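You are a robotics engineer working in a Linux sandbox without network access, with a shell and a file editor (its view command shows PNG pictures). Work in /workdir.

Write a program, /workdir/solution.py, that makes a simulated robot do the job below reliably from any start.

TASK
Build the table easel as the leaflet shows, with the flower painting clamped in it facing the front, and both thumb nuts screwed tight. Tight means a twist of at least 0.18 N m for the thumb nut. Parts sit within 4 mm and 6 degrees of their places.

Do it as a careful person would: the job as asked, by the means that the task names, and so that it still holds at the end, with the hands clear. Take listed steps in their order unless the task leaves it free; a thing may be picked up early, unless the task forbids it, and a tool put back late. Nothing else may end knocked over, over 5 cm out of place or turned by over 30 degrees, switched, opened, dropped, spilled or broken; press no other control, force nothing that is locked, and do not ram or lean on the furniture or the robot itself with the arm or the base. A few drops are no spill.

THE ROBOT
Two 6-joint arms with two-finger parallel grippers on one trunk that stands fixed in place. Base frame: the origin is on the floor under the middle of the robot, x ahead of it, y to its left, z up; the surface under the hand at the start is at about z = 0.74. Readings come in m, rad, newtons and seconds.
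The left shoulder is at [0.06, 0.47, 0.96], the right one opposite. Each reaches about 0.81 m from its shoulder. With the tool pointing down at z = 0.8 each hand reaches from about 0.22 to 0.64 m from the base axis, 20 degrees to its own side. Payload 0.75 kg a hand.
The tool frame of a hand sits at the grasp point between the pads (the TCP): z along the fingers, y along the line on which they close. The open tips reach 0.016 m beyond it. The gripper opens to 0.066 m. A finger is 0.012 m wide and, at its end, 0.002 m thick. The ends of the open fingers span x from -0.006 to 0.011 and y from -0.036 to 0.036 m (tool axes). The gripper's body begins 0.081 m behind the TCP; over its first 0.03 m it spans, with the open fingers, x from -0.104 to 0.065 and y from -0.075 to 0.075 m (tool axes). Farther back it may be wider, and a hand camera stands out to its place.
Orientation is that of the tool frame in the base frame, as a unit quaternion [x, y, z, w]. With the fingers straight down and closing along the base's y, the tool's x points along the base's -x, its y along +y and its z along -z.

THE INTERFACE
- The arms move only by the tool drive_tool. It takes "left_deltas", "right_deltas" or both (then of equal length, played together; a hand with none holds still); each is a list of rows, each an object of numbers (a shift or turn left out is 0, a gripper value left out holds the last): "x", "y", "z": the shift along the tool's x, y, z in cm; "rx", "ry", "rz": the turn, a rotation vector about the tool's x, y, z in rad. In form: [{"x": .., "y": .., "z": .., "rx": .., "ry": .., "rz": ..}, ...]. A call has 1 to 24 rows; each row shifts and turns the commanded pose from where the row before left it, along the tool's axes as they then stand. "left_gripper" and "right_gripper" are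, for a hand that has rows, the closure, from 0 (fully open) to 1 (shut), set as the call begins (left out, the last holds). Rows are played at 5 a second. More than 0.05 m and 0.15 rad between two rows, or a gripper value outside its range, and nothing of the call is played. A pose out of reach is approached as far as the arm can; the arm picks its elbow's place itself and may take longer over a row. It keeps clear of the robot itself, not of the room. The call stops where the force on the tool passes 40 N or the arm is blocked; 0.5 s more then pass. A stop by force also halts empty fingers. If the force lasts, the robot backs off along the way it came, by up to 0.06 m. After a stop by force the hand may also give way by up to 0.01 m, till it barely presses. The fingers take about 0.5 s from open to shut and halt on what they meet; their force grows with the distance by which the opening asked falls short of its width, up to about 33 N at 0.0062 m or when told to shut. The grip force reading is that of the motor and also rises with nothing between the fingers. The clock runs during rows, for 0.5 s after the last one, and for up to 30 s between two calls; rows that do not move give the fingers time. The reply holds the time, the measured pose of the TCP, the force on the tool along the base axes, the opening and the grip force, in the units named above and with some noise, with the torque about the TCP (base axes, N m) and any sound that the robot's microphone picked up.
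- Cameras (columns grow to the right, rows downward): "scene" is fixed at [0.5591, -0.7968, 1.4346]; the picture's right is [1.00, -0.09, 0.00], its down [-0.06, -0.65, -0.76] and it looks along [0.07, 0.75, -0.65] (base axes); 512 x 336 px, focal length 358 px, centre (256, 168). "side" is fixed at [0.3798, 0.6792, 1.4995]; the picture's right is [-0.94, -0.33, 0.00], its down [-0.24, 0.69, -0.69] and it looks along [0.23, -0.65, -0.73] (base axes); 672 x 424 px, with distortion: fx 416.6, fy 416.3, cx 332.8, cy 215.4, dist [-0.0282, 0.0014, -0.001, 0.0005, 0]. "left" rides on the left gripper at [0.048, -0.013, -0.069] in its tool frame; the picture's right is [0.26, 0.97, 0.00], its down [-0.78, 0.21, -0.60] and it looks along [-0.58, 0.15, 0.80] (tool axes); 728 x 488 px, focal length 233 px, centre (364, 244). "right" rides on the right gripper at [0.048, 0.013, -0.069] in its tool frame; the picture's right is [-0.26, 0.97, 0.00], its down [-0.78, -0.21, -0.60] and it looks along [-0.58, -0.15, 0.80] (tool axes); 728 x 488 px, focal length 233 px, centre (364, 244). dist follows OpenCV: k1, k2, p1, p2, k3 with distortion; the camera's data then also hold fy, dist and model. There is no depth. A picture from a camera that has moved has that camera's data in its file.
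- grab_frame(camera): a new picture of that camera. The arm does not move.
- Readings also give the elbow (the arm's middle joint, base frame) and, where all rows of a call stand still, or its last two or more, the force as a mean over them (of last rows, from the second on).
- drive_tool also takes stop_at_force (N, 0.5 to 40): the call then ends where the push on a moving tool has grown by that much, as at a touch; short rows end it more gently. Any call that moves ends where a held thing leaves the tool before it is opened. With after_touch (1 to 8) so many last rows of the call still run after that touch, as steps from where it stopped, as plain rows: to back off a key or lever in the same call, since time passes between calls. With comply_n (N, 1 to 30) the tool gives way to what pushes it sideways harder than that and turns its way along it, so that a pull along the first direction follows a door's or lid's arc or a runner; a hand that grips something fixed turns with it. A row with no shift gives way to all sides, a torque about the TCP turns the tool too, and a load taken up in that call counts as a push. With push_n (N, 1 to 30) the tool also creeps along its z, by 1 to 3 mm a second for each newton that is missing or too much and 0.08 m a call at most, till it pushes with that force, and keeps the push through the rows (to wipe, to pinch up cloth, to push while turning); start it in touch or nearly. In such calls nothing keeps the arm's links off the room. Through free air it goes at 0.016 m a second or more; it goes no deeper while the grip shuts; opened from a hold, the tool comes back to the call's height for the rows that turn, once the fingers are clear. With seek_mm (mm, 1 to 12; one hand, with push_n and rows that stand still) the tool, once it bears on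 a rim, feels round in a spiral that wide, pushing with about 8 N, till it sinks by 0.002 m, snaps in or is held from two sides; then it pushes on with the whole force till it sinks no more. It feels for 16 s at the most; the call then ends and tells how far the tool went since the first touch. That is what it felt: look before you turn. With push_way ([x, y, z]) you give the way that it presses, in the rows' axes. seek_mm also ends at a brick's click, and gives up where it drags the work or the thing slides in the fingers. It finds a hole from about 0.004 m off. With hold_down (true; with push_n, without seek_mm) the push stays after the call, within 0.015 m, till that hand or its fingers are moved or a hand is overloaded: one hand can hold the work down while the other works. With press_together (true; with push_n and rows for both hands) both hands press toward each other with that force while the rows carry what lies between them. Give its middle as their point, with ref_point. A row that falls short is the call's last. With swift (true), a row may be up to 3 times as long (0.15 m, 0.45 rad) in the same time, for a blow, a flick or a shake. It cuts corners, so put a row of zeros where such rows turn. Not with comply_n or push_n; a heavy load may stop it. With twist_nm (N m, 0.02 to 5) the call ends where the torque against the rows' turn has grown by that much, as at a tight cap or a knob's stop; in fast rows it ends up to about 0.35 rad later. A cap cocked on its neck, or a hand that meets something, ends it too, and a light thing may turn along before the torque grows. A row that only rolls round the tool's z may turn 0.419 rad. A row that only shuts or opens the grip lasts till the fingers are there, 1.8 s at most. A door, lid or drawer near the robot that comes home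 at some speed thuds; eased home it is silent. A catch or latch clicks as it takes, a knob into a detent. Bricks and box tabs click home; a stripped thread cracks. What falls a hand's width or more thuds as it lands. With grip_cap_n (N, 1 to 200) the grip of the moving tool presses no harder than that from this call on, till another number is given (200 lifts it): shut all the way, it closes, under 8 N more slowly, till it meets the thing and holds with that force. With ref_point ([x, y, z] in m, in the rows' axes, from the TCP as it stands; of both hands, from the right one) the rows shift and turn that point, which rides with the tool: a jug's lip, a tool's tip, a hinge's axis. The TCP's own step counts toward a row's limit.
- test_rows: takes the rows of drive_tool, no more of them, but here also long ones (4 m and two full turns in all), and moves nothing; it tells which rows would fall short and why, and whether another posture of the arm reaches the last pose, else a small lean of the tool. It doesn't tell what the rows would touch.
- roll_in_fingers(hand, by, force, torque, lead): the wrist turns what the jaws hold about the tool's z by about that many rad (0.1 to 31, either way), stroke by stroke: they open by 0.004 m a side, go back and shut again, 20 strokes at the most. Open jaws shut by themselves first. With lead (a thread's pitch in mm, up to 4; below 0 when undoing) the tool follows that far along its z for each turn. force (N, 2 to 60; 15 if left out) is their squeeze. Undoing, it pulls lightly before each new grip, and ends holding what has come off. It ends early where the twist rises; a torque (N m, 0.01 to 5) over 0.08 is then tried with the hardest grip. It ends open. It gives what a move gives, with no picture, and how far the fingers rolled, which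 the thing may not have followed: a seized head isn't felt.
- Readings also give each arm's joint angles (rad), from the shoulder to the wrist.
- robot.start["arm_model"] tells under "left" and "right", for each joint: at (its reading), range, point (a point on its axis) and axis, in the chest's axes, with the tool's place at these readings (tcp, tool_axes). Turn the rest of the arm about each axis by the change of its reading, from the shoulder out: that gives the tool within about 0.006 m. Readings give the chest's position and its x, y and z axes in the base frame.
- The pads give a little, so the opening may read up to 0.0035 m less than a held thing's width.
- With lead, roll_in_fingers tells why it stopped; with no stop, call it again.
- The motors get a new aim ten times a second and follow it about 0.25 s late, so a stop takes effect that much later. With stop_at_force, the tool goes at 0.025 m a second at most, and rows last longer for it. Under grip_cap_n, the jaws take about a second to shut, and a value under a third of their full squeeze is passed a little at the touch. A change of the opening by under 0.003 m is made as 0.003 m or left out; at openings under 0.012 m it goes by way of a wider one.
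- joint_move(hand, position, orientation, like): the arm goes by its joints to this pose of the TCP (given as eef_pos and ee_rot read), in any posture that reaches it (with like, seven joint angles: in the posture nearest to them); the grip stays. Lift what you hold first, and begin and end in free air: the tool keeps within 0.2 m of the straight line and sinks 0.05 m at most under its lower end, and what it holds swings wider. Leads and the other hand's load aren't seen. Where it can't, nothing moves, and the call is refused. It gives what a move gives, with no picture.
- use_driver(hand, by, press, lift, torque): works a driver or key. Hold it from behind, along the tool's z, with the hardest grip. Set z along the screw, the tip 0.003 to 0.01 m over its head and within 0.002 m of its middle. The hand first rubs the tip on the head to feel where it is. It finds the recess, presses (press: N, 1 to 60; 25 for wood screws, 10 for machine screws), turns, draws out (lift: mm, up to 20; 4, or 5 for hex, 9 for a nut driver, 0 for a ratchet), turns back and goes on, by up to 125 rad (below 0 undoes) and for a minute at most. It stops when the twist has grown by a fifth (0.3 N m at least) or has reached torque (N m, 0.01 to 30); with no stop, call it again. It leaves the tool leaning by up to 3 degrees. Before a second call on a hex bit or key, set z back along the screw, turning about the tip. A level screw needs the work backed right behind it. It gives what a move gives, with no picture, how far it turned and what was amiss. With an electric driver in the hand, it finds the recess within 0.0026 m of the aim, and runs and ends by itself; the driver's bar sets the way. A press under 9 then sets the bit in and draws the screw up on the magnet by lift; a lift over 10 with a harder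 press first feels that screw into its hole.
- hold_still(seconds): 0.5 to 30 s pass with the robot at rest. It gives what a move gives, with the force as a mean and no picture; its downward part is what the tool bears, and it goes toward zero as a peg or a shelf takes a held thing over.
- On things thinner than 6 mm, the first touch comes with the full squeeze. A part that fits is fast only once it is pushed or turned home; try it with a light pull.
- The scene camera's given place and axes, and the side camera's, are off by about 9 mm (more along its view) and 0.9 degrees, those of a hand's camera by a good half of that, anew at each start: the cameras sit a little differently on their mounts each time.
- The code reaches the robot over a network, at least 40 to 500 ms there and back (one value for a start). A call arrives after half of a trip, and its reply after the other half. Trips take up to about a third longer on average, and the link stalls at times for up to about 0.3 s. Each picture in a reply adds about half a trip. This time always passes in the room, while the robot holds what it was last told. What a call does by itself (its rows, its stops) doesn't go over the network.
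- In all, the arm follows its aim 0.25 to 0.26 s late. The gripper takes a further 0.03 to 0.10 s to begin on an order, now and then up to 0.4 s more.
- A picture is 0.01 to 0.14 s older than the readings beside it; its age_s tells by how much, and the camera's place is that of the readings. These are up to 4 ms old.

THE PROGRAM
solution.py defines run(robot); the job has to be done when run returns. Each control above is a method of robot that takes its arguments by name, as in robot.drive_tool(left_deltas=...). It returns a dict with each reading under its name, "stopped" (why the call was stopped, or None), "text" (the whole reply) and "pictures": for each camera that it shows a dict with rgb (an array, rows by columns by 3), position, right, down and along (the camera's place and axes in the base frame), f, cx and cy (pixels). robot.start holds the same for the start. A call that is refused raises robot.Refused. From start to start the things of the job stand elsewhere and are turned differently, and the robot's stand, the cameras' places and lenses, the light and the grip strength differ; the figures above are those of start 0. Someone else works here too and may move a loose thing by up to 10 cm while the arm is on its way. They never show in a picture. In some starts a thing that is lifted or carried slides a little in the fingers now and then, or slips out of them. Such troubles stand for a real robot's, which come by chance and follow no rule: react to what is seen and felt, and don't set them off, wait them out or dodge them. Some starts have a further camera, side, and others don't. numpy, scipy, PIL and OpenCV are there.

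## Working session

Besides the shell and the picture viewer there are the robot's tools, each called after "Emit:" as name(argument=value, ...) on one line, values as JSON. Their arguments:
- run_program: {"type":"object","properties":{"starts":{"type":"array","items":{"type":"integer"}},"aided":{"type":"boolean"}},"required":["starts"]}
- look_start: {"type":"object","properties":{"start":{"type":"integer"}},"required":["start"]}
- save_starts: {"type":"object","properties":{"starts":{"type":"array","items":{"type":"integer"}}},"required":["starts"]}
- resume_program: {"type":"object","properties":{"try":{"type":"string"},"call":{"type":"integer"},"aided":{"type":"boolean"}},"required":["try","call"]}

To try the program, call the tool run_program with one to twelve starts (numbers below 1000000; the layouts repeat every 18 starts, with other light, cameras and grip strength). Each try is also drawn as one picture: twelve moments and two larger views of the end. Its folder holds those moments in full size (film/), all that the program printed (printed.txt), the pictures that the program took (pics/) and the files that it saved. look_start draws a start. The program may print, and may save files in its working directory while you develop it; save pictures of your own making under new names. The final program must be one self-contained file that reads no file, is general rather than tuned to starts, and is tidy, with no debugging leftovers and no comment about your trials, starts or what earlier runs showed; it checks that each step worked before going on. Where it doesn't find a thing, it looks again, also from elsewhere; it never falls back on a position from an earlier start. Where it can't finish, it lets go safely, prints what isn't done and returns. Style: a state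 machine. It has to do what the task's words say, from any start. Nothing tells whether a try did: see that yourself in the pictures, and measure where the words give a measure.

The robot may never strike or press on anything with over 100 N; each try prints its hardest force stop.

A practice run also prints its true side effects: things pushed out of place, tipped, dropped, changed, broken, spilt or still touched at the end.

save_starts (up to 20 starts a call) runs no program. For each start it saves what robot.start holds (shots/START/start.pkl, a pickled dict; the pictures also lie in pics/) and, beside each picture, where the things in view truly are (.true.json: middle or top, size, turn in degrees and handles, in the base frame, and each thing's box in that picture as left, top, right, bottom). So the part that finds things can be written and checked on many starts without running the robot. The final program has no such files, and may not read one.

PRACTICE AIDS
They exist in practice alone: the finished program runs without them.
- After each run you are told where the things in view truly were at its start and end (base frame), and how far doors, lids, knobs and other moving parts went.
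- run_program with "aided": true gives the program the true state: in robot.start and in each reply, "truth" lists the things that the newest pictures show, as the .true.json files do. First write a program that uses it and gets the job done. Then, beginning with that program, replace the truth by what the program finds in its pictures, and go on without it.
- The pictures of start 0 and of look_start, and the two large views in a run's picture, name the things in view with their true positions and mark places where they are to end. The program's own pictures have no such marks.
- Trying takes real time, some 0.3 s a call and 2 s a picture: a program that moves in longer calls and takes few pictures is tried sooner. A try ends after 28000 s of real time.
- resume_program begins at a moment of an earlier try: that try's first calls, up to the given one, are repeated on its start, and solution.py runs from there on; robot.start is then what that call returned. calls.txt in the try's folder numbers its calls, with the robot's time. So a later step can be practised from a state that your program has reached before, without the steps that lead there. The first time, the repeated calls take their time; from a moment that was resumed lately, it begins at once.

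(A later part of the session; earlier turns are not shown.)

```bash
cd /workdir && python3 -c "
import json,glob,pickle
for i in range(18):
    T={}
    for f in sorted(glob.glob(f'shots/{i}/pics/*.true.json')):
        for t in json.load(open(f))['things']:
            T[(t['name'],tuple(t['centre']))]=t
    s=pickle.load(open(f'shots/{i}/start.pkl','rb'))
    print('==',i,list(s['pictures']), s['left_eef_pos'], s['right_eef_pos'], s['chest position'], s['pictures']['scene']['position'], s['pictures']['scene']['f'], s['pictures']['left']['f'])
    for k in sorted(T):
        t=T[k]; print('   ',t['name'],t['centre'],t['size'],t['yaw'],t['tilt'],t['foot_top_z'])
"
```

```text
== 0 ['scene', 'right', 'left', 'side'] [0.2798, 0.0751, 1.0779] [0.3838, -0.2462, 1.0595] [-0.0001, -0.0001, 0.9597] [ 0.5591 -0.7968  1.4346] 357.9 233.3
    canvas clamp [0.559, 0.286, 0.757] [0.166, 0.051, 0.018] -93.0 0 [0.748, 0.766]
    easel base [0.594, -0.005, 0.765] [0.2, 0.14, 0.051] -90.0 0 [0.74, 0.791]
    easel ledge [0.478, 0.291, 0.761] [0.21, 0.051, 0.026] -93.0 0 [0.748, 0.774]
    easel upright [0.557, -0.282, 0.763] [0.022, 0.014, 0.255] -180.0 90 [0.756, 0.77]
    easel upright [0.621, -0.281, 0.763] [0.022, 0.014, 0.255] -180.0 90 [0.756, 0.77]
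    flower painting [0.674, 0.28, 0.808] [0.17, 0.015, 0.12] -93.0 0 [0.748, 0.868]
    head rail [0.625, 0.283, 0.755] [0.166, 0.022, 0.014] -93.0 0 [0.748, 0.762]
    stop pin [0.454, -0.152, 0.765] [0.013, 0.013, 0.034] 72.0 0 [0.748, 0.782]
    stop pin [0.51, -0.133, 0.757] [0.013, 0.013, 0.034] 164.0 0 [0.74, 0.774]
    thumb nut [0.487, -0.307, 0.756] [0.029, 0.029, 0.017] 90.0 0 [0.748, 0.765]
    thumb nut [0.507, -0.417, 0.756] [0.029, 0.029, 0.017] 84.0 0 [0.748, 0.765]
    upright board [0.549, -0.281, 0.754] [0.28, 0.2, 0.028] -90.0 0 [0.74, 0.768]
== 1 ['scene', 'right', 'left', 'side'] [0.3482, 0.6884, 0.9854] [0.4182, -0.2408, 0.9976] [-0.0, 0.0001, 0.9599] [0.2751 0.698  1.7577] 423.7 233.3
    canvas clamp [0.551, 0.281, 0.757] [0.166, 0.051, 0.018] -88.0 0 [0.748, 0.766]
    easel base [0.594, -0.005, 0.765] [0.2, 0.14, 0.051] -90.0 0 [0.74, 0.791]
    easel ledge [0.47, 0.279, 0.761] [0.21, 0.051, 0.026] -88.0 0 [0.748, 0.774]
    easel upright [0.556, -0.3, 0.763] [0.022, 0.014, 0.255] -176.0 90 [0.756, 0.77]
    easel upright [0.619, -0.296, 0.763] [0.022, 0.014, 0.255] -176.0 90 [0.756, 0.77]
    flower painting [0.666, 0.285, 0.808] [0.17, 0.015, 0.12] -88.0 0 [0.748, 0.868]
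    head rail [0.617, 0.283, 0.755] [0.166, 0.022, 0.014] -88.0 0 [0.748, 0.762]
    stop pin [0.458, -0.159, 0.757] [0.013, 0.013, 0.034] 137.0 0 [0.74, 0.774]
    stop pin [0.501, -0.166, 0.765] [0.013, 0.013, 0.034] -100.0 0 [0.748, 0.782]
    thumb nut [0.494, -0.31, 0.756] [0.029, 0.029, 0.017] -108.0 0 [0.748, 0.765]
    thumb nut [0.498, -0.427, 0.756] [0.029, 0.029, 0.017] 2.0 0 [0.748, 0.765]
    upright board [0.548, -0.3, 0.754] [0.28, 0.2, 0.028] -86.0 0 [0.74, 0.768]
    violet bottle cap [0.731, -0.134, 0.746] [0.028, 0.028, 0.013] -21.0 0 [0.74, 0.753]
== 2 ['scene', 'right', 'left', 'side'] [0.3622, 0.2092, 1.0081] [0.3244, -0.1394, 1.0423] [0.0, 0.0001, 0.9599] [ 0.1528 -0.5817  1.9273] 461.6 233.3
    canvas clamp [0.568, 0.343, 0.757] [0.166, 0.051, 0.018] -94.0 0 [0.748, 0.766]
    easel base [0.594, 0.045, 0.765] [0.2, 0.14, 0.051] -90.0 0 [0.74, 0.791]
    easel ledge [0.487, 0.348, 0.761] [0.21, 0.051, 0.026] -94.0 0 [0.748, 0.774]
    easel upright [0.551, -0.224, 0.763] [0.022, 0.014, 0.255] 176.0 90 [0.756, 0.77]
    easel upright [0.615, -0.228, 0.763] [0.022, 0.014, 0.255] 176.0 90 [0.756, 0.77]
    flower painting [0.682, 0.336, 0.808] [0.17, 0.015, 0.12] -94.0 0 [0.748, 0.868]
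    head rail [0.634, 0.339, 0.755] [0.166, 0.022, 0.014] -94.0 0 [0.748, 0.762]
    rail board [0.578, 0.342, 0.754] [0.23, 0.244, 0.028] -94.0 0 [0.74, 0.768]
    stop pin [0.433, -0.296, 0.757] [0.013, 0.013, 0.034] -103.0 0 [0.74, 0.774]
    stop pin [0.44, -0.35, 0.765] [0.013, 0.013, 0.034] 61.0 0 [0.748, 0.782]
    thumb nut [0.463, -0.251, 0.756] [0.029, 0.029, 0.017] -36.0 0 [0.748, 0.765]
    thumb nut [0.475, -0.312, 0.756] [0.029, 0.029, 0.017] 86.0 0 [0.748, 0.765]
    upright board [0.543, -0.223, 0.754] [0.28, 0.2, 0.028] -94.0 0 [0.74, 0.768]
== 3 ['scene', 'right', 'left', 'side'] [0.348, 0.6897, 1.0211] [0.3561, -0.2176, 0.9884] [-0.0001, 0.0001, 0.96] [ 0.3473 -0.4711  1.7614] 306.5 233.3
    canvas clamp [0.563, 0.274, 0.757] [0.166, 0.051, 0.018] -86.0 0 [0.748, 0.766]
    easel base [0.594, -0.005, 0.765] [0.2, 0.14, 0.051] -90.0 0 [0.74, 0.791]
    easel ledge [0.482, 0.268, 0.761] [0.21, 0.051, 0.026] -86.0 0 [0.748, 0.774]
    easel upright [0.541, -0.294, 0.763] [0.022, 0.014, 0.255] -176.0 90 [0.756, 0.77]
    easel upright [0.605, -0.29, 0.763] [0.022, 0.014, 0.255] -176.0 90 [0.756, 0.77]
    flower painting [0.678, 0.281, 0.808] [0.17, 0.015, 0.12] -86.0 0 [0.748, 0.868]
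    head rail [0.629, 0.278, 0.755] [0.166, 0.022, 0.014] -86.0 0 [0.748, 0.762]
    stop pin [0.486, -0.194, 0.767] [0.013, 0.013, 0.034] -117.0 6 [0.749, 0.784]
    stop pin [0.575, -0.14, 0.757] [0.013, 0.013, 0.034] 136.0 0 [0.74, 0.774]
    thumb nut [0.462, -0.294, 0.756] [0.029, 0.029, 0.017] 151.0 0 [0.748, 0.765]
    thumb nut [0.477, -0.391, 0.756] [0.029, 0.029, 0.017] 94.0 0 [0.748, 0.765]
    upright board [0.533, -0.294, 0.754] [0.28, 0.2, 0.028] -86.0 0 [0.74, 0.768]
== 4 ['scene', 'right', 'left', 'side'] [0.3225, 0.1457, 1.0437] [0.3245, -0.1388, 1.0301] [0.0001, -0.0001, 0.9601] [ 0.1439 -0.7319  1.9083] 461.6 233.3
    canvas clamp [0.493, 0.291, 0.757] [0.166, 0.051, 0.018] -93.0 0 [0.748, 0.766]
    easel base [0.544, 0.045, 0.765] [0.2, 0.14, 0.051] -90.0 0 [0.74, 0.791]
    easel ledge [0.412, 0.295, 0.761] [0.21, 0.051, 0.026] -93.0 0 [0.748, 0.774]
    easel upright [0.507, -0.223, 0.763] [0.022, 0.014, 0.255] -177.0 90 [0.756, 0.77]
    easel upright [0.571, -0.22, 0.763] [0.022, 0.014, 0.255] -177.0 90 [0.756, 0.77]
    flower painting [0.608, 0.284, 0.808] [0.17, 0.015, 0.12] -93.0 0 [0.748, 0.868]
    head rail [0.559, 0.287, 0.755] [0.166, 0.022, 0.014] -93.0 0 [0.748, 0.762]
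    rail board [0.503, 0.29, 0.754] [0.23, 0.244, 0.028] -93.0 0 [0.74, 0.768]
    stop pin [0.397, -0.106, 0.765] [0.013, 0.013, 0.034] 139.0 0 [0.748, 0.782]
    stop pin [0.466, -0.168, 0.765] [0.013, 0.013, 0.034] 30.0 0 [0.748, 0.782]
    thumb nut [0.409, -0.378, 0.754] [0.029, 0.029, 0.017] 119.0 24 [0.738, 0.769]
    thumb nut [0.419, -0.237, 0.756] [0.029, 0.029, 0.017] -135.0 0 [0.748, 0.765]
    upright board [0.499, -0.223, 0.754] [0.28, 0.2, 0.028] -87.0 0 [0.74, 0.768]
== 5 ['scene', 'right', 'left', 'side'] [0.3618, 0.2089, 0.9989] [0.3236, -0.1414, 1.0408] [0.0001, -0.0, 0.9601] [0.1095 0.5477 1.5759] 365.8 233.3
    canvas clamp [0.49, 0.336, 0.757] [0.166, 0.051, 0.018] -92.0 0 [0.748, 0.766]
    easel base [0.544, 0.095, 0.765] [0.2, 0.14, 0.051] -90.0 0 [0.74, 0.791]
    easel ledge [0.409, 0.34, 0.761] [0.21, 0.051, 0.026] -92.0 0 [0.748, 0.774]
    easel upright [0.505, -0.213, 0.763] [0.022, 0.014, 0.255] 175.0 90 [0.756, 0.77]
    easel upright [0.569, -0.218, 0.763] [0.022, 0.014, 0.255] 175.0 90 [0.756, 0.77]
    flower painting [0.605, 0.331, 0.808] [0.17, 0.015, 0.12] -92.0 0 [0.748, 0.868]
    head rail [0.55, 0.401, 0.755] [0.166, 0.022, 0.014] -95.0 0 [0.748, 0.762]
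    rail board [0.501, 0.336, 0.754] [0.23, 0.244, 0.028] -92.0 0 [0.74, 0.768]
    stop pin [0.397, -0.146, 0.757] [0.013, 0.013, 0.034] 74.0 0 [0.74, 0.774]
    stop pin [0.402, -0.083, 0.757] [0.013, 0.013, 0.034] 121.0 0 [0.74, 0.774]
    thumb nut [0.435, -0.277, 0.756] [0.029, 0.029, 0.017] 10.0 0 [0.748, 0.765]
    thumb nut [0.454, -0.208, 0.756] [0.029, 0.029, 0.017] 157.0 0 [0.748, 0.765]
    upright board [0.497, -0.212, 0.754] [0.28, 0.2, 0.028] -95.0 0 [0.74, 0.768]
    violet print cap [0.709, 0.235, 0.746] [0.041, 0.042, 0.012] -90.0 0 [0.74, 0.752]
== 6 ['scene', 'right', 'left', 'side'] [0.3232, 0.1438, 1.0535] [0.379, -0.1728, 0.963] [0.0001, 0.0001, 0.9601] [0.3793 0.2814 1.8165] 296.0 233.3
    canvas clamp [0.547, 0.314, 0.757] [0.166, 0.051, 0.018] -97.0 0 [0.748, 0.766]
    easel base [0.594, 0.045, 0.765] [0.2, 0.14, 0.051] -90.0 0 [0.74, 0.791]
    easel ledge [0.461, 0.364, 0.761] [0.21, 0.051, 0.026] 80.0 0 [0.748, 0.774]
    easel upright [0.552, -0.25, 0.763] [0.022, 0.014, 0.255] 175.0 90 [0.756, 0.77]
    easel upright [0.616, -0.255, 0.763] [0.022, 0.014, 0.255] 175.0 90 [0.756, 0.77]
    flower painting [0.661, 0.3, 0.808] [0.17, 0.015, 0.12] -97.0 0 [0.748, 0.868]
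    head rail [0.613, 0.306, 0.755] [0.166, 0.022, 0.014] -97.0 0 [0.748, 0.762]
    rail board [0.558, 0.313, 0.754] [0.23, 0.244, 0.028] -97.0 0 [0.74, 0.768]
    stop pin [0.436, -0.226, 0.757] [0.013, 0.013, 0.034] 144.0 0 [0.74, 0.774]
    stop pin [0.465, -0.121, 0.766] [0.013, 0.013, 0.034] 158.0 6 [0.749, 0.784]
    thumb nut [0.462, -0.318, 0.756] [0.029, 0.029, 0.017] 160.0 0 [0.748, 0.765]
    thumb nut [0.481, -0.268, 0.756] [0.029, 0.029, 0.017] 85.0 0 [0.748, 0.765]
    upright board [0.544, -0.248, 0.754] [0.28, 0.2, 0.028] -95.0 0 [0.74, 0.768]
    violet bottle cap [0.731, -0.084, 0.746] [0.028, 0.028, 0.013] -21.0 0 [0.74, 0.753]
== 7 ['scene', 'right', 'left', 'side'] [0.313, 0.1659, 1.0654] [0.3207, -0.1471, 1.0022] [0.0, 0.0001, 0.9598] [0.4171 0.6397 1.6301] 347.7 233.3
    canvas clamp [0.43, 0.331, 0.757] [0.166, 0.051, 0.018] -91.0 0 [0.748, 0.766]
    easel base [0.494, 0.045, 0.765] [0.2, 0.14, 0.051] -90.0 0 [0.74, 0.791]
    easel ledge [0.349, 0.332, 0.761] [0.21, 0.051, 0.026] -91.0 0 [0.748, 0.774]
    easel upright [0.437, -0.217, 0.763] [0.022, 0.014, 0.255] -179.0 90 [0.756, 0.77]
    easel upright [0.501, -0.216, 0.763] [0.022, 0.014, 0.255] -179.0 90 [0.756, 0.77]
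    flower painting [0.545, 0.328, 0.808] [0.17, 0.015, 0.12] -91.0 0 [0.748, 0.868]
    head rail [0.496, 0.329, 0.755] [0.166, 0.022, 0.014] -91.0 0 [0.748, 0.762]
    rail board [0.44, 0.33, 0.754] [0.23, 0.244, 0.028] -91.0 0 [0.74, 0.768]
    stop pin [0.34, -0.133, 0.767] [0.013, 0.013, 0.034] 177.0 0 [0.75, 0.784]
    stop pin [0.556, -0.184, 0.757] [0.013, 0.013, 0.034] 32.0 0 [0.74, 0.774]
    thumb nut [0.381, -0.357, 0.756] [0.029, 0.029, 0.017] -18.0 0 [0.748, 0.765]
    thumb nut [0.382, -0.23, 0.756] [0.029, 0.029, 0.017] 49.0 0 [0.748, 0.765]
    upright board [0.429, -0.217, 0.754] [0.28, 0.2, 0.028] -89.0 0 [0.74, 0.768]
    violet bottle cap [0.631, -0.084, 0.746] [0.028, 0.028, 0.013] -21.0 0 [0.74, 0.753]
    white bottle cap [0.659, -0.019, 0.746] [0.028, 0.028, 0.013] 77.0 0 [0.74, 0.753]
== 8 ['scene', 'right', 'left', 'side'] [0.3396, 0.096, 0.9937] [0.3193, -0.1507, 1.0378] [0.0, 0.0001, 0.9599] [ 0.4188 -0.5876  1.6349] 357.6 233.3
    canvas clamp [0.462, 0.279, 0.757] [0.166, 0.051, 0.018] -89.0 0 [0.748, 0.766]
    easel base [0.494, 0.045, 0.765] [0.2, 0.14, 0.051] -90.0 0 [0.74, 0.791]
    easel ledge [0.341, 0.279, 0.759] [0.21, 0.051, 0.026] 90.0 14 [0.74, 0.778]
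    easel upright [0.453, -0.244, 0.763] [0.022, 0.014, 0.255] 178.0 90 [0.756, 0.77]
    easel upright [0.517, -0.247, 0.763] [0.022, 0.014, 0.255] 178.0 90 [0.756, 0.77]
    flower painting [0.577, 0.28, 0.808] [0.17, 0.015, 0.12] -89.0 0 [0.748, 0.868]
    head rail [0.528, 0.28, 0.755] [0.166, 0.022, 0.014] -89.0 0 [0.748, 0.762]
    rail board [0.472, 0.279, 0.754] [0.23, 0.244, 0.028] -89.0 0 [0.74, 0.768]
    stop pin [0.345, -0.107, 0.757] [0.013, 0.013, 0.034] 118.0 0 [0.74, 0.774]
    stop pin [0.553, -0.173, 0.757] [0.013, 0.013, 0.034] 151.0 0 [0.74, 0.774]
    thumb nut [0.382, -0.266, 0.756] [0.029, 0.029, 0.017] 88.0 0 [0.748, 0.765]
    thumb nut [0.392, -0.351, 0.756] [0.029, 0.029, 0.017] 60.0 0 [0.748, 0.765]
    upright board [0.445, -0.243, 0.754] [0.28, 0.2, 0.028] -92.0 0 [0.74, 0.768]
    violet bottle cap [0.631, -0.084, 0.746] [0.028, 0.028, 0.013] -21.0 0 [0.74, 0.753]
    violet print cap [0.659, 0.185, 0.746] [0.041, 0.042, 0.012] -90.0 0 [0.74, 0.752]
    white bottle cap [0.659, -0.019, 0.746] [0.028, 0.028, 0.013] 77.0 0 [0.74, 0.753]
== 9 ['scene', 'right', 'left', 'side'] [0.3278, 0.1316, 0.9874] [0.3627, -0.2064, 1.0492] [-0.0, 0.0001, 0.9599] [0.4703 0.6411 1.5649] 349.2 233.3
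    canvas clamp [0.551, 0.319, 0.757] [0.166, 0.051, 0.018] -91.0 0 [0.748, 0.766]
    easel base [0.594, 0.045, 0.765] [0.2, 0.14, 0.051] -90.0 0 [0.74, 0.791]
    easel ledge [0.459, 0.276, 0.761] [0.21, 0.051, 0.026] -76.0 0 [0.748, 0.774]
    easel upright [0.551, -0.247, 0.763] [0.022, 0.014, 0.255] -177.0 90 [0.756, 0.77]
    easel upright [0.615, -0.244, 0.763] [0.022, 0.014, 0.255] -177.0 90 [0.756, 0.77]
    flower painting [0.666, 0.317, 0.808] [0.17, 0.015, 0.12] -91.0 0 [0.748, 0.868]
    head rail [0.617, 0.318, 0.755] [0.166, 0.022, 0.014] -91.0 0 [0.748, 0.762]
    rail board [0.561, 0.319, 0.754] [0.23, 0.244, 0.028] -91.0 0 [0.74, 0.768]
    stop pin [0.505, -0.123, 0.765] [0.013, 0.013, 0.034] 23.0 0 [0.748, 0.782]
    stop pin [0.649, -0.205, 0.757] [0.013, 0.013, 0.034] 13.0 0 [0.74, 0.774]
    thumb nut [0.47, -0.329, 0.756] [0.029, 0.029, 0.017] 157.0 0 [0.748, 0.765]
    thumb nut [0.476, -0.264, 0.756] [0.029, 0.029, 0.017] 35.0 0 [0.748, 0.765]
    upright board [0.543, -0.247, 0.754] [0.28, 0.2, 0.028] -87.0 0 [0.74, 0.768]
== 10 ['scene', 'right', 'left', 'side'] [0.3386, 0.0994, 0.9953] [0.3558, -0.2185, 0.9843] [-0.0001, -0.0, 0.9598] [ 0.4669 -0.6163  1.6311] 333.4 233.3
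    canvas clamp [0.447, 0.304, 0.757] [0.166, 0.051, 0.018] -92.0 0 [0.748, 0.766]
    easel base [0.494, -0.005, 0.765] [0.2, 0.14, 0.051] -90.0 0 [0.74, 0.791]
    easel ledge [0.38, 0.303, 0.761] [0.21, 0.051, 0.026] -92.0 0 [0.748, 0.774]
    easel upright [0.443, -0.295, 0.763] [0.022, 0.014, 0.255] -172.0 90 [0.756, 0.77]
    easel upright [0.507, -0.286, 0.763] [0.022, 0.014, 0.255] -172.0 90 [0.756, 0.77]
    flower painting [0.576, 0.296, 0.808] [0.17, 0.015, 0.12] -92.0 0 [0.748, 0.868]
    head rail [0.527, 0.298, 0.755] [0.166, 0.022, 0.014] -92.0 0 [0.748, 0.762]
    rail board [0.471, 0.3, 0.754] [0.23, 0.244, 0.028] -92.0 0 [0.74, 0.768]
    stop pin [0.464, -0.129, 0.757] [0.013, 0.013, 0.034] 75.0 0 [0.74, 0.774]
    stop pin [0.532, -0.241, 0.757] [0.013, 0.013, 0.034] 173.0 0 [0.74, 0.774]
    thumb nut [0.359, -0.325, 0.756] [0.029, 0.029, 0.017] -137.0 0 [0.748, 0.765]
    thumb nut [0.387, -0.396, 0.756] [0.029, 0.029, 0.017] 98.0 0 [0.748, 0.765]
    upright board [0.435, -0.295, 0.754] [0.28, 0.2, 0.028] -82.0 0 [0.74, 0.768]
    violet bottle cap [0.631, -0.134, 0.746] [0.028, 0.028, 0.013] -21.0 0 [0.74, 0.753]
    violet print cap [0.659, 0.135, 0.746] [0.041, 0.042, 0.012] -90.0 0 [0.74, 0.752]
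    white bottle cap [0.659, -0.069, 0.746] [0.028, 0.028, 0.013] 77.0 0 [0.74, 0.753]
== 11 ['scene', 'right', 'left', 'side'] [0.3493, 0.0471, 0.9964] [0.4298, -0.3755, 1.0656] [0.0, 0.0, 0.9601] [0.471  0.4822 1.6414] 338.6 233.3
    canvas clamp [0.494, 0.181, 0.757] [0.166, 0.051, 0.018] -89.0 0 [0.748, 0.766]
    cork ring [0.694, 0.175, 0.744] [0.031, 0.031, 0.008] 90.0 0 [0.74, 0.748]
    easel base [0.544, -0.055, 0.765] [0.2, 0.14, 0.051] -90.0 0 [0.74, 0.791]
    easel ledge [0.413, 0.18, 0.761] [0.21, 0.051, 0.026] -89.0 0 [0.748, 0.774]
    easel upright [0.516, -0.319, 0.763] [0.022, 0.014, 0.255] 178.0 90 [0.756, 0.77]
    easel upright [0.58, -0.321, 0.763] [0.022, 0.014, 0.255] 178.0 90 [0.756, 0.77]
    flower painting [0.609, 0.182, 0.808] [0.17, 0.015, 0.12] -89.0 0 [0.748, 0.868]
    head rail [0.561, 0.182, 0.755] [0.166, 0.022, 0.014] -89.0 0 [0.748, 0.762]
    rail board [0.505, 0.181, 0.754] [0.23, 0.244, 0.028] -89.0 0 [0.74, 0.768]
    stop pin [0.399, -0.281, 0.757] [0.013, 0.013, 0.034] -124.0 0 [0.74, 0.774]
    stop pin [0.48, -0.196, 0.765] [0.013, 0.013, 0.034] 159.0 0 [0.748, 0.782]
    thumb nut [0.427, -0.462, 0.754] [0.029, 0.029, 0.017] 134.0 28 [0.737, 0.771]
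    thumb nut [0.446, -0.341, 0.756] [0.029, 0.029, 0.017] 88.0 0 [0.748, 0.765]
    upright board [0.508, -0.318, 0.754] [0.28, 0.2, 0.028] -92.0 0 [0.74, 0.768]
    violet bottle cap [0.681, -0.184, 0.746] [0.028, 0.028, 0.013] -21.0 0 [0.74, 0.753]
    violet print cap [0.709, 0.085, 0.746] [0.041, 0.042, 0.012] -90.0 0 [0.74, 0.752]
== 12 ['scene', 'right', 'left', 'side'] [0.2684, 0.109, 1.0751] [0.3416, -0.0849, 1.0377] [-0.0001, -0.0002, 0.96] [ 0.4391 -0.5141  1.6401] 356.4 233.3
    canvas clamp [0.508, 0.344, 0.757] [0.166, 0.051, 0.018] -96.0 0 [0.748, 0.766]
    easel base [0.544, 0.095, 0.765] [0.2, 0.14, 0.051] -90.0 0 [0.74, 0.791]
    easel ledge [0.428, 0.352, 0.761] [0.21, 0.051, 0.026] -96.0 0 [0.748, 0.774]
    easel upright [0.516, -0.196, 0.763] [0.022, 0.014, 0.255] -178.0 90 [0.756, 0.77]
    easel upright [0.58, -0.195, 0.763] [0.022, 0.014, 0.255] -178.0 90 [0.756, 0.77]
    flower painting [0.623, 0.332, 0.808] [0.17, 0.015, 0.12] -96.0 0 [0.748, 0.868]
    head rail [0.574, 0.337, 0.755] [0.166, 0.022, 0.014] -96.0 0 [0.748, 0.762]
    stop pin [0.4, -0.057, 0.757] [0.013, 0.013, 0.034] -5.0 0 [0.74, 0.774]
    stop pin [0.455, -0.237, 0.765] [0.013, 0.013, 0.034] -160.0 0 [0.748, 0.782]
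    thumb nut [0.424, -0.291, 0.756] [0.029, 0.029, 0.017] 18.0 0 [0.748, 0.765]
    thumb nut [0.437, -0.189, 0.756] [0.029, 0.029, 0.017] 115.0 0 [0.748, 0.765]
    upright board [0.508, -0.196, 0.754] [0.28, 0.2, 0.028] -88.0 0 [0.74, 0.768]
    violet bottle cap [0.681, -0.034, 0.746] [0.028, 0.028, 0.013] -21.0 0 [0.74, 0.753]
== 13 ['scene', 'right', 'left', 'side'] [0.3129, 0.1653, 1.0842] [0.3138, -0.163, 1.0415] [-0.0001, 0.0001, 0.96] [0.4331 0.6962 1.5299] 346.4 233.3
    canvas clamp [0.555, 0.303, 0.757] [0.166, 0.051, 0.018] -98.0 0 [0.748, 0.766]
    easel base [0.594, 0.045, 0.765] [0.2, 0.14, 0.051] -90.0 0 [0.74, 0.791]
    easel ledge [0.474, 0.314, 0.761] [0.21, 0.051, 0.026] -98.0 0 [0.748, 0.774]
    easel upright [0.551, -0.219, 0.763] [0.022, 0.014, 0.255] 178.0 90 [0.756, 0.77]
    easel upright [0.615, -0.222, 0.763] [0.022, 0.014, 0.255] 178.0 90 [0.756, 0.77]
    flower painting [0.668, 0.287, 0.808] [0.17, 0.015, 0.12] -98.0 0 [0.748, 0.868]
    head rail [0.623, 0.342, 0.755] [0.166, 0.022, 0.014] 87.0 0 [0.748, 0.762]
    rail board [0.565, 0.302, 0.754] [0.23, 0.244, 0.028] -98.0 0 [0.74, 0.768]
    stop pin [0.444, -0.34, 0.765] [0.013, 0.013, 0.034] 129.0 0 [0.748, 0.782]
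    stop pin [0.507, -0.426, 0.746] [0.013, 0.013, 0.034] 1.0 90 [0.739, 0.754]
    thumb nut [0.481, -0.284, 0.756] [0.029, 0.029, 0.017] -33.0 0 [0.748, 0.765]
    thumb nut [0.495, -0.229, 0.756] [0.029, 0.029, 0.017] 105.0 0 [0.748, 0.765]
    upright board [0.543, -0.219, 0.754] [0.28, 0.2, 0.028] -92.0 0 [0.74, 0.768]
== 14 ['scene', 'right', 'left', 'side'] [0.354, 0.6826, 1.0309] [0.3185, -0.1533, 1.0197] [0.0002, 0.0001, 0.9599] [ 0.4963 -0.6708  1.613 ] 299.1 233.3
    canvas clamp [0.572, 0.273, 0.757] [0.166, 0.051, 0.018] -87.0 0 [0.748, 0.766]
    easel base [0.594, -0.005, 0.765] [0.2, 0.14, 0.051] -90.0 0 [0.74, 0.791]
    easel ledge [0.487, 0.232, 0.761] [0.21, 0.051, 0.026] 82.0 0 [0.748, 0.774]
    easel upright [0.553, -0.296, 0.763] [0.022, 0.014, 0.255] -177.0 90 [0.756, 0.77]
    easel upright [0.617, -0.293, 0.763] [0.022, 0.014, 0.255] -177.0 90 [0.756, 0.77]
    flower painting [0.687, 0.278, 0.808] [0.17, 0.015, 0.12] -87.0 0 [0.748, 0.868]
    head rail [0.638, 0.276, 0.755] [0.166, 0.022, 0.014] -87.0 0 [0.748, 0.762]
    stop pin [0.448, -0.244, 0.765] [0.013, 0.013, 0.034] 172.0 0 [0.748, 0.782]
    stop pin [0.521, -0.293, 0.754] [0.013, 0.013, 0.034] 43.0 90 [0.745, 0.763]
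    thumb nut [0.488, -0.392, 0.756] [0.029, 0.029, 0.017] 93.0 0 [0.748, 0.765]
    thumb nut [0.489, -0.343, 0.756] [0.029, 0.029, 0.017] -130.0 0 [0.748, 0.765]
    upright board [0.545, -0.296, 0.754] [0.28, 0.2, 0.028] -87.0 0 [0.74, 0.768]
== 15 ['scene', 'right', 'left', 'side'] [0.3461, 0.0704, 1.005] [0.4129, -0.3632, 0.9988] [-0.0001, -0.0, 0.9599] [0.4713 0.7143 1.3542] 381.5 233.3
    canvas clamp [0.51, 0.204, 0.757] [0.166, 0.051, 0.018] -89.0 0 [0.748, 0.766]
    easel base [0.544, -0.055, 0.765] [0.2, 0.14, 0.051] -90.0 0 [0.74, 0.791]
    easel ledge [0.433, 0.174, 0.761] [0.21, 0.051, 0.026] 95.0 0 [0.748, 0.774]
    easel upright [0.493, -0.327, 0.763] [0.022, 0.014, 0.255] 177.0 90 [0.756, 0.77]
    easel upright [0.557, -0.33, 0.763] [0.022, 0.014, 0.255] 177.0 90 [0.756, 0.77]
    flower painting [0.625, 0.207, 0.808] [0.17, 0.015, 0.12] -89.0 0 [0.748, 0.868]
    head rail [0.588, 0.231, 0.755] [0.166, 0.022, 0.014] 94.0 0 [0.748, 0.762]
    peg picture board [0.744, -0.515, 0.754] [0.32, 0.23, 0.029] -90.0 0 [0.74, 0.769]
    rail board [0.521, 0.204, 0.754] [0.23, 0.244, 0.028] -89.0 0 [0.74, 0.768]
    short frame bar [0.759, -0.242, 0.747] [0.193, 0.018, 0.014] -1.0 0 [0.74, 0.754]
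    stop pin [0.391, -0.244, 0.765] [0.013, 0.013, 0.034] -105.0 0 [0.748, 0.782]
    stop pin [0.604, -0.399, 0.757] [0.013, 0.013, 0.034] -4.0 0 [0.74, 0.774]
    thumb nut [0.422, -0.347, 0.756] [0.029, 0.029, 0.017] 87.0 0 [0.748, 0.765]
    thumb nut [0.434, -0.416, 0.756] [0.029, 0.029, 0.017] -33.0 0 [0.748, 0.765]
    upright board [0.485, -0.326, 0.754] [0.28, 0.2, 0.028] -93.0 0 [0.74, 0.768]
    violet bottle cap [0.681, -0.184, 0.746] [0.028, 0.028, 0.013] -21.0 0 [0.74, 0.753]
== 16 ['scene', 'right', 'left', 'side'] [0.3487, 0.054, 1.0136] [0.356, -0.218, 1.0251] [0.0001, -0.0002, 0.9601] [0.3108 0.7521 1.4054] 337.2 233.3
    canvas clamp [0.56, 0.241, 0.757] [0.166, 0.051, 0.018] -87.0 0 [0.748, 0.766]
    easel base [0.594, -0.055, 0.765] [0.2, 0.14, 0.051] -90.0 0 [0.74, 0.791]
    easel ledge [0.46, 0.316, 0.761] [0.21, 0.051, 0.026] -72.0 0 [0.748, 0.774]
    easel upright [0.554, -0.351, 0.763] [0.022, 0.014, 0.255] -177.0 90 [0.756, 0.77]
    easel upright [0.618, -0.347, 0.763] [0.022, 0.014, 0.255] -177.0 90 [0.756, 0.77]
    flower painting [0.675, 0.248, 0.808] [0.17, 0.015, 0.12] -87.0 0 [0.748, 0.868]
    head rail [0.626, 0.245, 0.755] [0.166, 0.022, 0.014] -87.0 0 [0.748, 0.762]
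    rail board [0.57, 0.242, 0.754] [0.23, 0.244, 0.028] -87.0 0 [0.74, 0.768]
    stop pin [0.446, -0.409, 0.757] [0.013, 0.013, 0.034] 127.0 0 [0.74, 0.774]
    stop pin [0.515, -0.235, 0.755] [0.013, 0.013, 0.034] -90.0 90 [0.745, 0.764]
    thumb nut [0.482, -0.352, 0.756] [0.029, 0.029, 0.017] 73.0 0 [0.748, 0.765]
    thumb nut [0.508, -0.473, 0.756] [0.029, 0.029, 0.017] -125.0 0 [0.748, 0.765]
    upright board [0.546, -0.351, 0.754] [0.28, 0.2, 0.028] -87.0 0 [0.74, 0.768]
== 17 ['scene', 'right', 'left', 'side'] [0.3286, 0.1303, 1.0376] [0.3089, -0.1721, 1.0591] [0.0, 0.0001, 0.9602] [ 0.0926 -0.9445  2.216 ] 461.6 233.3
    canvas clamp [0.514, 0.298, 0.757] [0.166, 0.051, 0.018] -93.0 0 [0.748, 0.766]
    easel base [0.544, 0.045, 0.765] [0.2, 0.14, 0.051] -90.0 0 [0.74, 0.791]
    easel ledge [0.433, 0.303, 0.761] [0.21, 0.051, 0.026] -93.0 0 [0.748, 0.774]
    easel upright [0.515, -0.232, 0.763] [0.022, 0.014, 0.255] 178.0 90 [0.756, 0.77]
    easel upright [0.579, -0.234, 0.763] [0.022, 0.014, 0.255] 178.0 90 [0.756, 0.77]
    flower painting [0.629, 0.291, 0.808] [0.17, 0.015, 0.12] -93.0 0 [0.748, 0.868]
    head rail [0.58, 0.294, 0.755] [0.166, 0.022, 0.014] -93.0 0 [0.748, 0.762]
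    rail board [0.525, 0.298, 0.754] [0.23, 0.244, 0.028] -93.0 0 [0.74, 0.768]
    stop pin [0.399, -0.279, 0.757] [0.013, 0.013, 0.034] -80.0 0 [0.74, 0.774]
    stop pin [0.446, -0.212, 0.765] [0.013, 0.013, 0.034] 174.0 0 [0.748, 0.782]
    thumb nut [0.441, -0.367, 0.756] [0.029, 0.029, 0.017] 104.0 0 [0.748, 0.765]
    thumb nut [0.452, -0.301, 0.756] [0.029, 0.029, 0.017] -138.0 0 [0.748, 0.765]
    upright board [0.507, -0.231, 0.754] [0.28, 0.2, 0.028] -92.0 0 [0.74, 0.768]
```

```bash
cd /workdir && mkdir -p v && python3 -c "
import cv2,numpy as np
ims=[cv2.imread(f'shots/{i}/pics/000_scene.png') for i in range(18)]
print([i.shape for i in ims])
ims=[cv2.resize(i,(512,336)) for i in ims]
cv2.imwrite('v/a.png',np.vstack([np.hstack(ims[r*3:r*3+3]) for r in range(3)]))
cv2.imwrite('v/b.png',np.vstack([np.hstack(ims[r*3:r*3+3]) for r in range(3,6)]))
"
```

```text
[(336, 512, 3), (336, 512, 3), (336, 512, 3), (336, 512, 3), (336, 512, 3), (336, 512, 3), (336, 512, 3), (336, 512, 3), (336, 512, 3), (336, 512, 3), (336, 512, 3), (336, 512, 3), (336, 512, 3), (336, 512, 3), (336, 512, 3), (336, 512, 3), (336, 512, 3), (336, 512, 3)]
```

View /workdir/v/a.png

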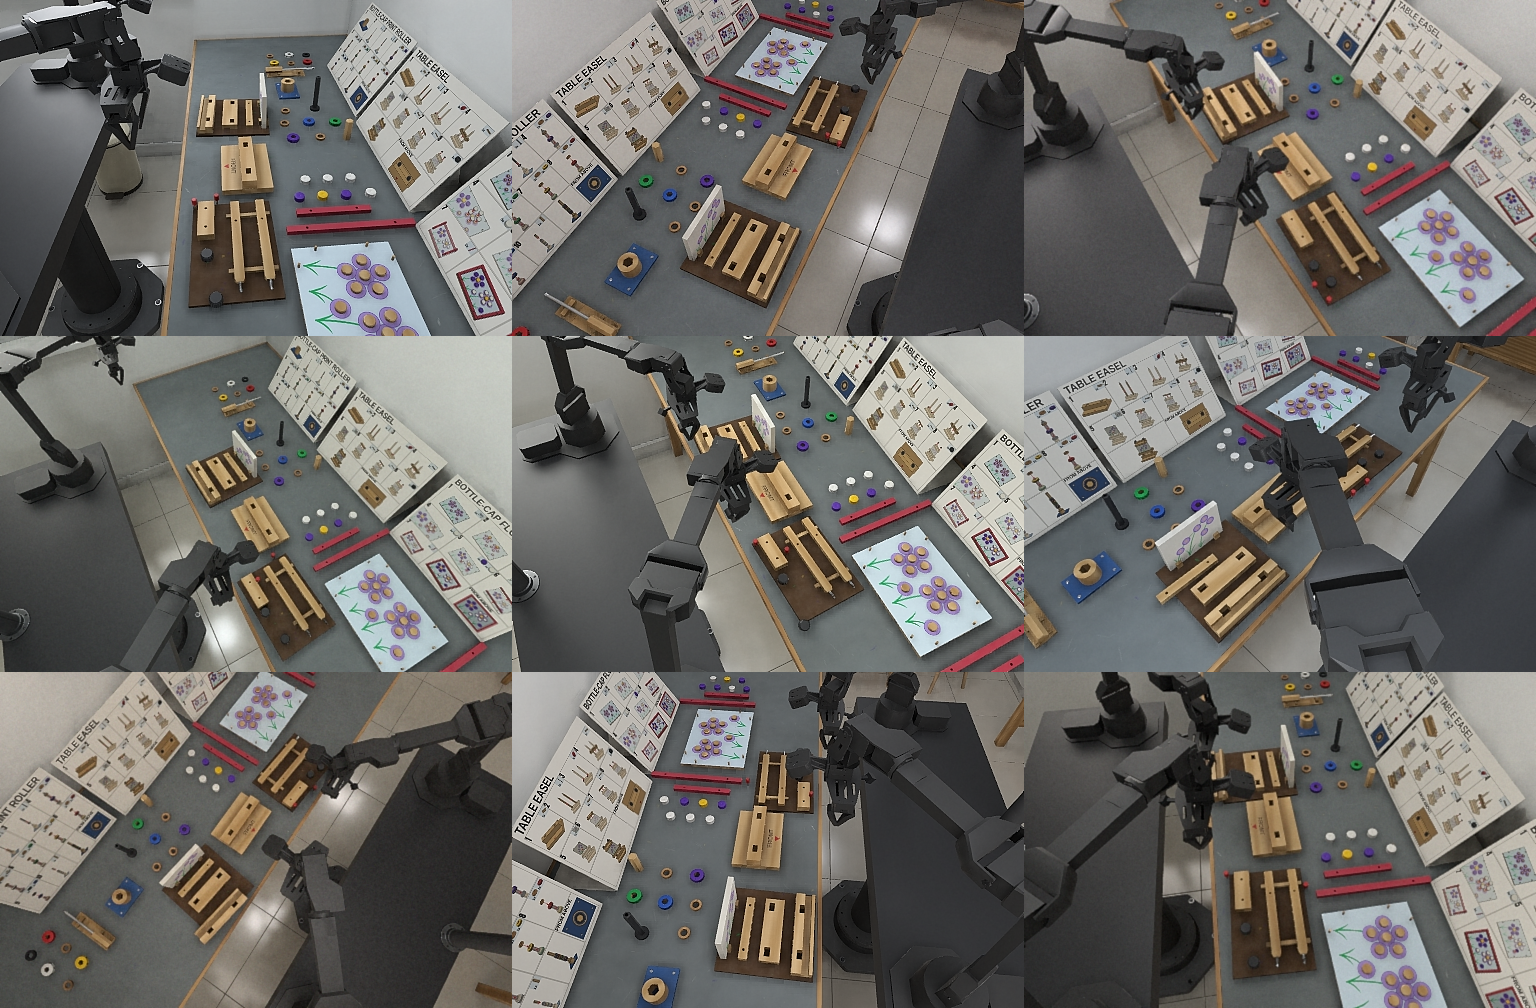

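View /workdir/v/b.png

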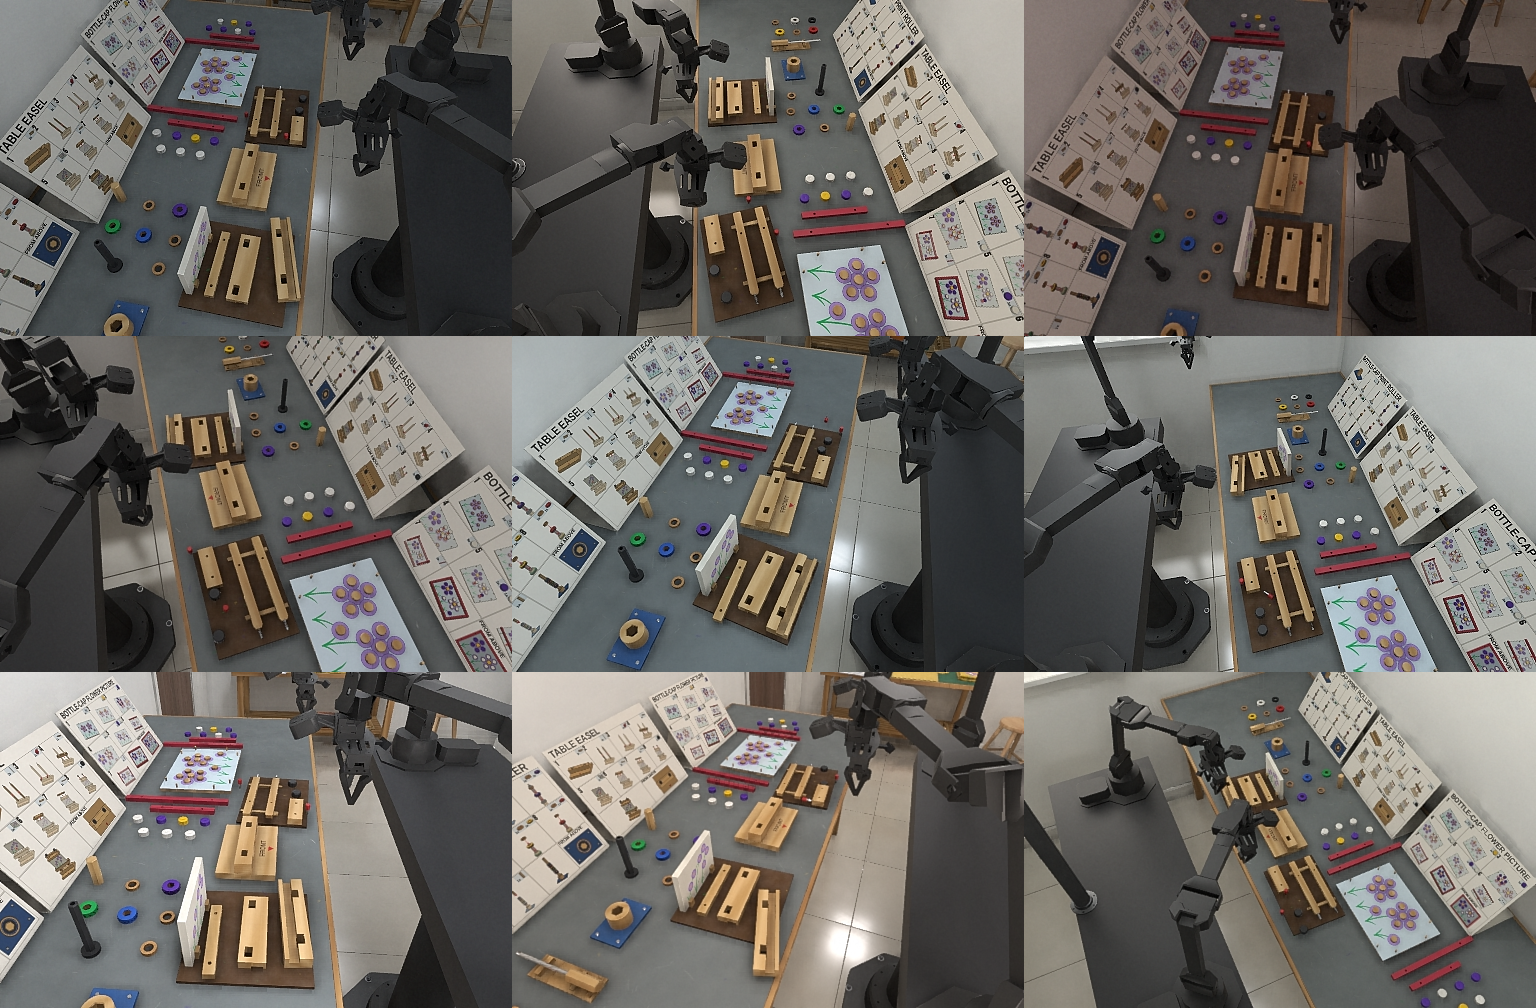

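```bash
mkdir -p /workdir/dev && cd /workdir && cat > dev/base0.py <<'EOF'
import numpy as np, cv2, pickle, time, os
from scipy.spatial.transform import Rotation as Rot
np.set_printoptions(precision=4, suppress=True, linewidth=160)
DOWN = np.diag([-1., 1., -1.])
def rv(v): return Rot.from_rotvec(v).as_matrix()
def lg(R): return Rot.from_matrix(R).as_rotvec()
def Rx(a): return rv([np.radians(a),0,0])
def Ry(a): return rv([0,np.radians(a),0])
def Rz(a): return rv([0,0,np.radians(a)])
def unit(v): v=np.asarray(v,float); return v/np.linalg.norm(v)
class X:
    def __init__(s, robot):
        s.r=robot; s.last=robot.start; s.log=[]
        s.cmd={h:s.pose(h) for h in('left','right')}
    def pose(s,h): return np.array(s.last[h+'_eef_pos']), Rot.from_quat(s.last[h+'_ee_rot']).as_matrix()
    def rows(s,p0,R0,p1,R1,step=0.04,turn=0.13):
        w=lg(R0.T@R1); n=int(max(1,np.ceil(np.linalg.norm(p1-p0)/step),np.ceil(np.linalg.norm(w)/turn)))
        out=[];R=R0
        for i in range(n):
            d=R.T@(p1-p0)/n*100
            out.append(dict(x=d[0],y=d[1],z=d[2],rx=w[0]/n,ry=w[1]/n,rz=w[2]/n)); R=R@rv(w/n)
        return [{k:float(v) for k,v in r.items()} for r in out]
    def move(s,h,p,R,grip=None,step=0.04,frm=None,show=False,**kw):
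        p=np.array(p,float)
        p0,R0=frm or s.cmd[h]
        rows=s.rows(p0,R0,p,R,step)
        while rows:
            a={h+'_deltas':rows[:24]}; rows=rows[24:]
            if grip is not None: a[h+'_gripper']=grip
            s.last=s.r.drive_tool(**a,**kw)
            if s.last['stopped']: break
        s.cmd[h]=(p,R)
        q,Q=s.pose(h)
        print(h,'t',s.last['time_s'],'to',p,'err',(q-p)*1000,np.degrees(lg(Q@R.T)),'F',s.last[h+'_wrist_force'],'op',s.last[h+'_opening'],s.last['stopped'],list(s.last.get('pictures',{})))
        if show: print(s.last['text'])
        return s.last
    def snap(s,cam,name):
        r=s.r.grab_frame(camera=cam)
        s.log.append((name,r)); 
        cv2.imwrite(name+'.png',r['pictures'][cam]['rgb'][:,:,::-1])
        return r
    def save(s): pickle.dump(s.log,open('log.pkl','wb'))
EOF
cat > dev/e1.py <<'EOF'
def run(robot):
    print(os.getcwd(), os.listdir('.'), [a for a in dir(robot) if not a.startswith('_')])
    x=X(robot)
    print(robot.start.get('truth'))
    x.move('right',[0.35,-0.35,1.05],DOWN,show=True)
    x.move('left',[0.55,0.12,1.0],Ry(-25)@DOWN,show=True)
    r=x.snap('left','a0'); print(r['text'], list(r))
    x.move('left',[0.66,0.12,0.98],Rz(-30)@Ry(-40)@DOWN)
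    x.snap('left','a1')
    x.move('left',[0.70,0.10,0.94],Rz(-30)@Ry(-50)@DOWN)
    x.snap('left','a2')
    x.move('left',[0.72,0.09,0.90],Rz(-30)@Ry(-60)@DOWN)
    x.snap('left','a3')
    x.move('left',[0.5,0.2,1.05],DOWN)
    x.snap('left','a4')
    x.save()
EOF
cat dev/base0.py dev/e1.py > solution.py
```

```text
(no output)
```

Emit:
run_program(starts=[7], aided=true)

```text
start 7: the program ran to its end; ended at 12 s after 11 calls; force stops 0; side effects: none; picture: runs/002_start7/film.png
truly, at the start (base frame, m): easel upright middle [0.437, -0.217, 0.763], turned -179.0 degrees; stop pin middle [0.34, -0.133, 0.767], turned 177.0 degrees; easel upright middle [0.501, -0.216, 0.763], turned -179.0 degrees; stop pin middle [0.556, -0.184, 0.757], turned 32.0 degrees; easel ledge middle [0.349, 0.332, 0.761], turned -91.0 degrees; flower painting middle [0.545, 0.328, 0.808], turned -91.0 degrees; canvas clamp middle [0.43, 0.331, 0.757], turned -91.0 degrees; head rail middle [0.496, 0.329, 0.755], turned -91.0 degrees; thumb nut middle [0.382, -0.23, 0.756], turned 49.0 degrees; thumb nut middle [0.381, -0.357, 0.756], turned -18.0 degrees; upright board middle [0.429, -0.217, 0.754], turned -89.0 degrees; easel base middle [0.494, 0.045, 0.765], turned -90.0 degrees; rail board middle [0.44, 0.33, 0.754], turned -91.0 degrees; violet bottle cap middle [0.631, -0.084, 0.746], turned -21.0 degrees; white bottle cap middle [0.659, -0.019, 0.746], turned 77.0 degrees
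truly, at the end (base frame, m): easel upright middle [0.437, -0.217, 0.763], turned -179.0 degrees; stop pin middle [0.34, -0.133, 0.767], turned 177.0 degrees; easel upright middle [0.501, -0.216, 0.763], turned -179.0 degrees; stop pin middle [0.556, -0.184, 0.757], turned 32.0 degrees; easel ledge middle [0.349, 0.332, 0.761], turned -91.0 degrees; flower painting middle [0.545, 0.328, 0.808], turned -91.0 degrees; canvas clamp middle [0.43, 0.331, 0.757], turned -91.0 degrees; head rail middle [0.496, 0.329, 0.755], turned -91.0 degrees; thumb nut middle [0.382, -0.23, 0.756], turned 49.0 degrees; thumb nut middle [0.381, -0.357, 0.756], turned -18.0 degrees; easel base middle [0.494, 0.045, 0.765], turned -90.0 degrees; rail board middle [0.44, 0.33, 0.754], turned -91.0 degrees; violet print cap middle [0.659, 0.185, 0.746], turned -90.0 degrees; cork ring middle [0.644, 0.275, 0.744], turned 90.0 degrees; upright board middle [0.429, -0.217, 0.754], turned -89.0 degrees; cork ring middle [0.659, 0.355, 0.744], turned 90.0 degrees
t': 0, 'foot_top_z': [0.74, 0.753]}, {'name': 'white bottle cap', 'centre': [0.659, -0.019, 0.746], 'size': [0.028, 0.028, 0.013], 'yaw': 77.0, 'tilt': 0, 'foot_top_z': [0.74, 0.753]}]
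right t 1.8 to [ 0.35 -0.35  1.05] err [ 3.   2.7 -1.2] [ 0.3438  0.2292 -0.2292] F [2.4, 2.3, 1.4] op 0.066 None []
time_s: 1.8
left_eef_pos: [0.3126, 0.1661, 1.0655]
left_ee_rot: [0.002, 1.0, 0.009, -0.008]
left_wrist_force: [0.8, -0.2, -0.2]
left_wrist_torque: [0.0, -0.05, 0.0]
left_opening: 0.066
left_grip_force: 0.0
left_joint angles: [0.876, 0.138, 0.0, 1.379, 0.002, 1.649, 0.873]
left_elbow: [0.124, 0.393, 1.2489]
right_eef_pos: [0.353, -0.3473, 1.0488]
right_ee_rot: [0.002, 1.0, 0.003, -0.002]
right_wrist_force: [2.4, 2.3, 1.4]
right_wrist_torque: [0.0, -0.03, -0.04]
right_opening: 0.066
right_grip_force: 0.0
right_joint angles: [0.393, -0.136, 0.0, 1.763, 0.005, 1.517, 0.396]
right_elbow: [0.077, -0.4631, 1.2651]
right joints allow a turn about the tool's z of: [2.618, -3.316]
chest position: [0.0, 0.0001, 0.9598]
chest axes: [[1.0, 0.0, 0.0], [0.0, 1.0, 0.0], [0.0, 0.0, 1.0]]
left t 4.1 to [0.55 0.12 1.  ] err [-2.3 -0.3 -0.5] [-0.1366  0.7625  0.087 ] F [-2.9, 3.6, 0.3] op 0.066 None []
time_s: 4.1
left_eef_pos: [0.5477, 0.1197, 0.9995]
left_ee_rot: [-0.001, 0.978, -0.001, 0.21]
left_wrist_force: [-2.9, 3.6, 0.3]
left_wrist_torque: [-0.02, 0.02, 0.06]
left_opening: 0.066
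left_grip_force: 0.0
left_joint angles: [0.712, 0.691, 0.0, 0.785, -0.279, 1.344, 0.733]
left_elbow: [0.2389, 0.315, 1.1532]
right_eef_pos: [0.3525, -0.3474, 1.0486]
right_ee_rot: [0.001, 1.0, 0.003, -0.003]
right_wrist_force: [3.0, 1.7, 0.9]
right_wrist_torque: [-0.01, -0.05, -0.04]
right_opening: 0.066
right_grip_force: 0.0
right_joint angles: [0.393, -0.136, 0.0, 1.765, 0.007, 1.517, 0.394]
right_elbow: [0.077, -0.4631, 1.2651]
left joints allow a turn about the tool's z of: [3.665, -2.269]
chest position: [0.0, 0.0001, 0.9598]
chest axes: [[1.0, 0.0, 0.0], [0.0, 1.0, 0.0], [0.0, 0.0, 1.0]]
taken ['stopped', 'text', 'taken', 'truth', 'pictures']
left t 6.1 to [0.66 0.12 0.98] err [-1.6  0.7 -3.5] [0.2095 0.7482 0.1459] F [-6.9, 3.3, -0.5] op 0.066 None []
left t 7.5 to [0.7  0.1  0.94] err [-3.6 -3.1 -4.3] [-0.1172  1.0947  0.1284] F [-7.2, 3.5, -0.3] op 0.066 None []
left t 8.8 to [0.72 0.09 0.9 ] err [-2.2 -5.4  0.9] [-0.254   0.4604 -0.1907] F [-0.6, 0.1, 0.2] op 0.066 None []
left t 11.6 to [0.5  0.2  1.05] err [ 0.6 -1.8 -8.7] [ 0.4584  1.0313 -0.3438] F [-2.4, 1.8, -2.1] op 0.066 None []
```

Emit:
look_start(start=7)

```text
time_s: 0.0
left_eef_pos: [0.313, 0.1659, 1.0654]
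left_ee_rot: [0.002, 1.0, 0.009, -0.007]
left_wrist_force: [1.0, 0.3, 0.6]
left_wrist_torque: [0.0, 0.0, 0.0]
left_opening: 0.066
left_grip_force: 0.1
left_joint angles: [0.876, 0.138, 0.0, 1.379, 0.0, 1.648, 0.873]
left_elbow: [0.124, 0.393, 1.2489]
right_eef_pos: [0.3207, -0.1471, 1.0022]
right_ee_rot: [-0.002, 1.0, -0.009, -0.007]
right_wrist_force: [-0.2, 0.5, 1.1]
right_wrist_torque: [-0.01, 0.0, 0.02]
right_opening: 0.066
right_grip_force: 0.1
right_joint angles: [0.892, 0.215, 0.0, 1.485, 0.002, 1.464, 0.885]
right_elbow: [0.137, -0.375, 1.2401]
chest position: [0.0, 0.0001, 0.9598]
chest axes: [[1.0, 0.0, 0.0], [0.0, 1.0, 0.0], [0.0, 0.0, 1.0]]
pictures: runs/003_start7/pics/000_scene.png, runs/003_start7/pics/000_right.png, runs/003_start7/pics/000_left.png, runs/003_start7/pics/000_side.png
```

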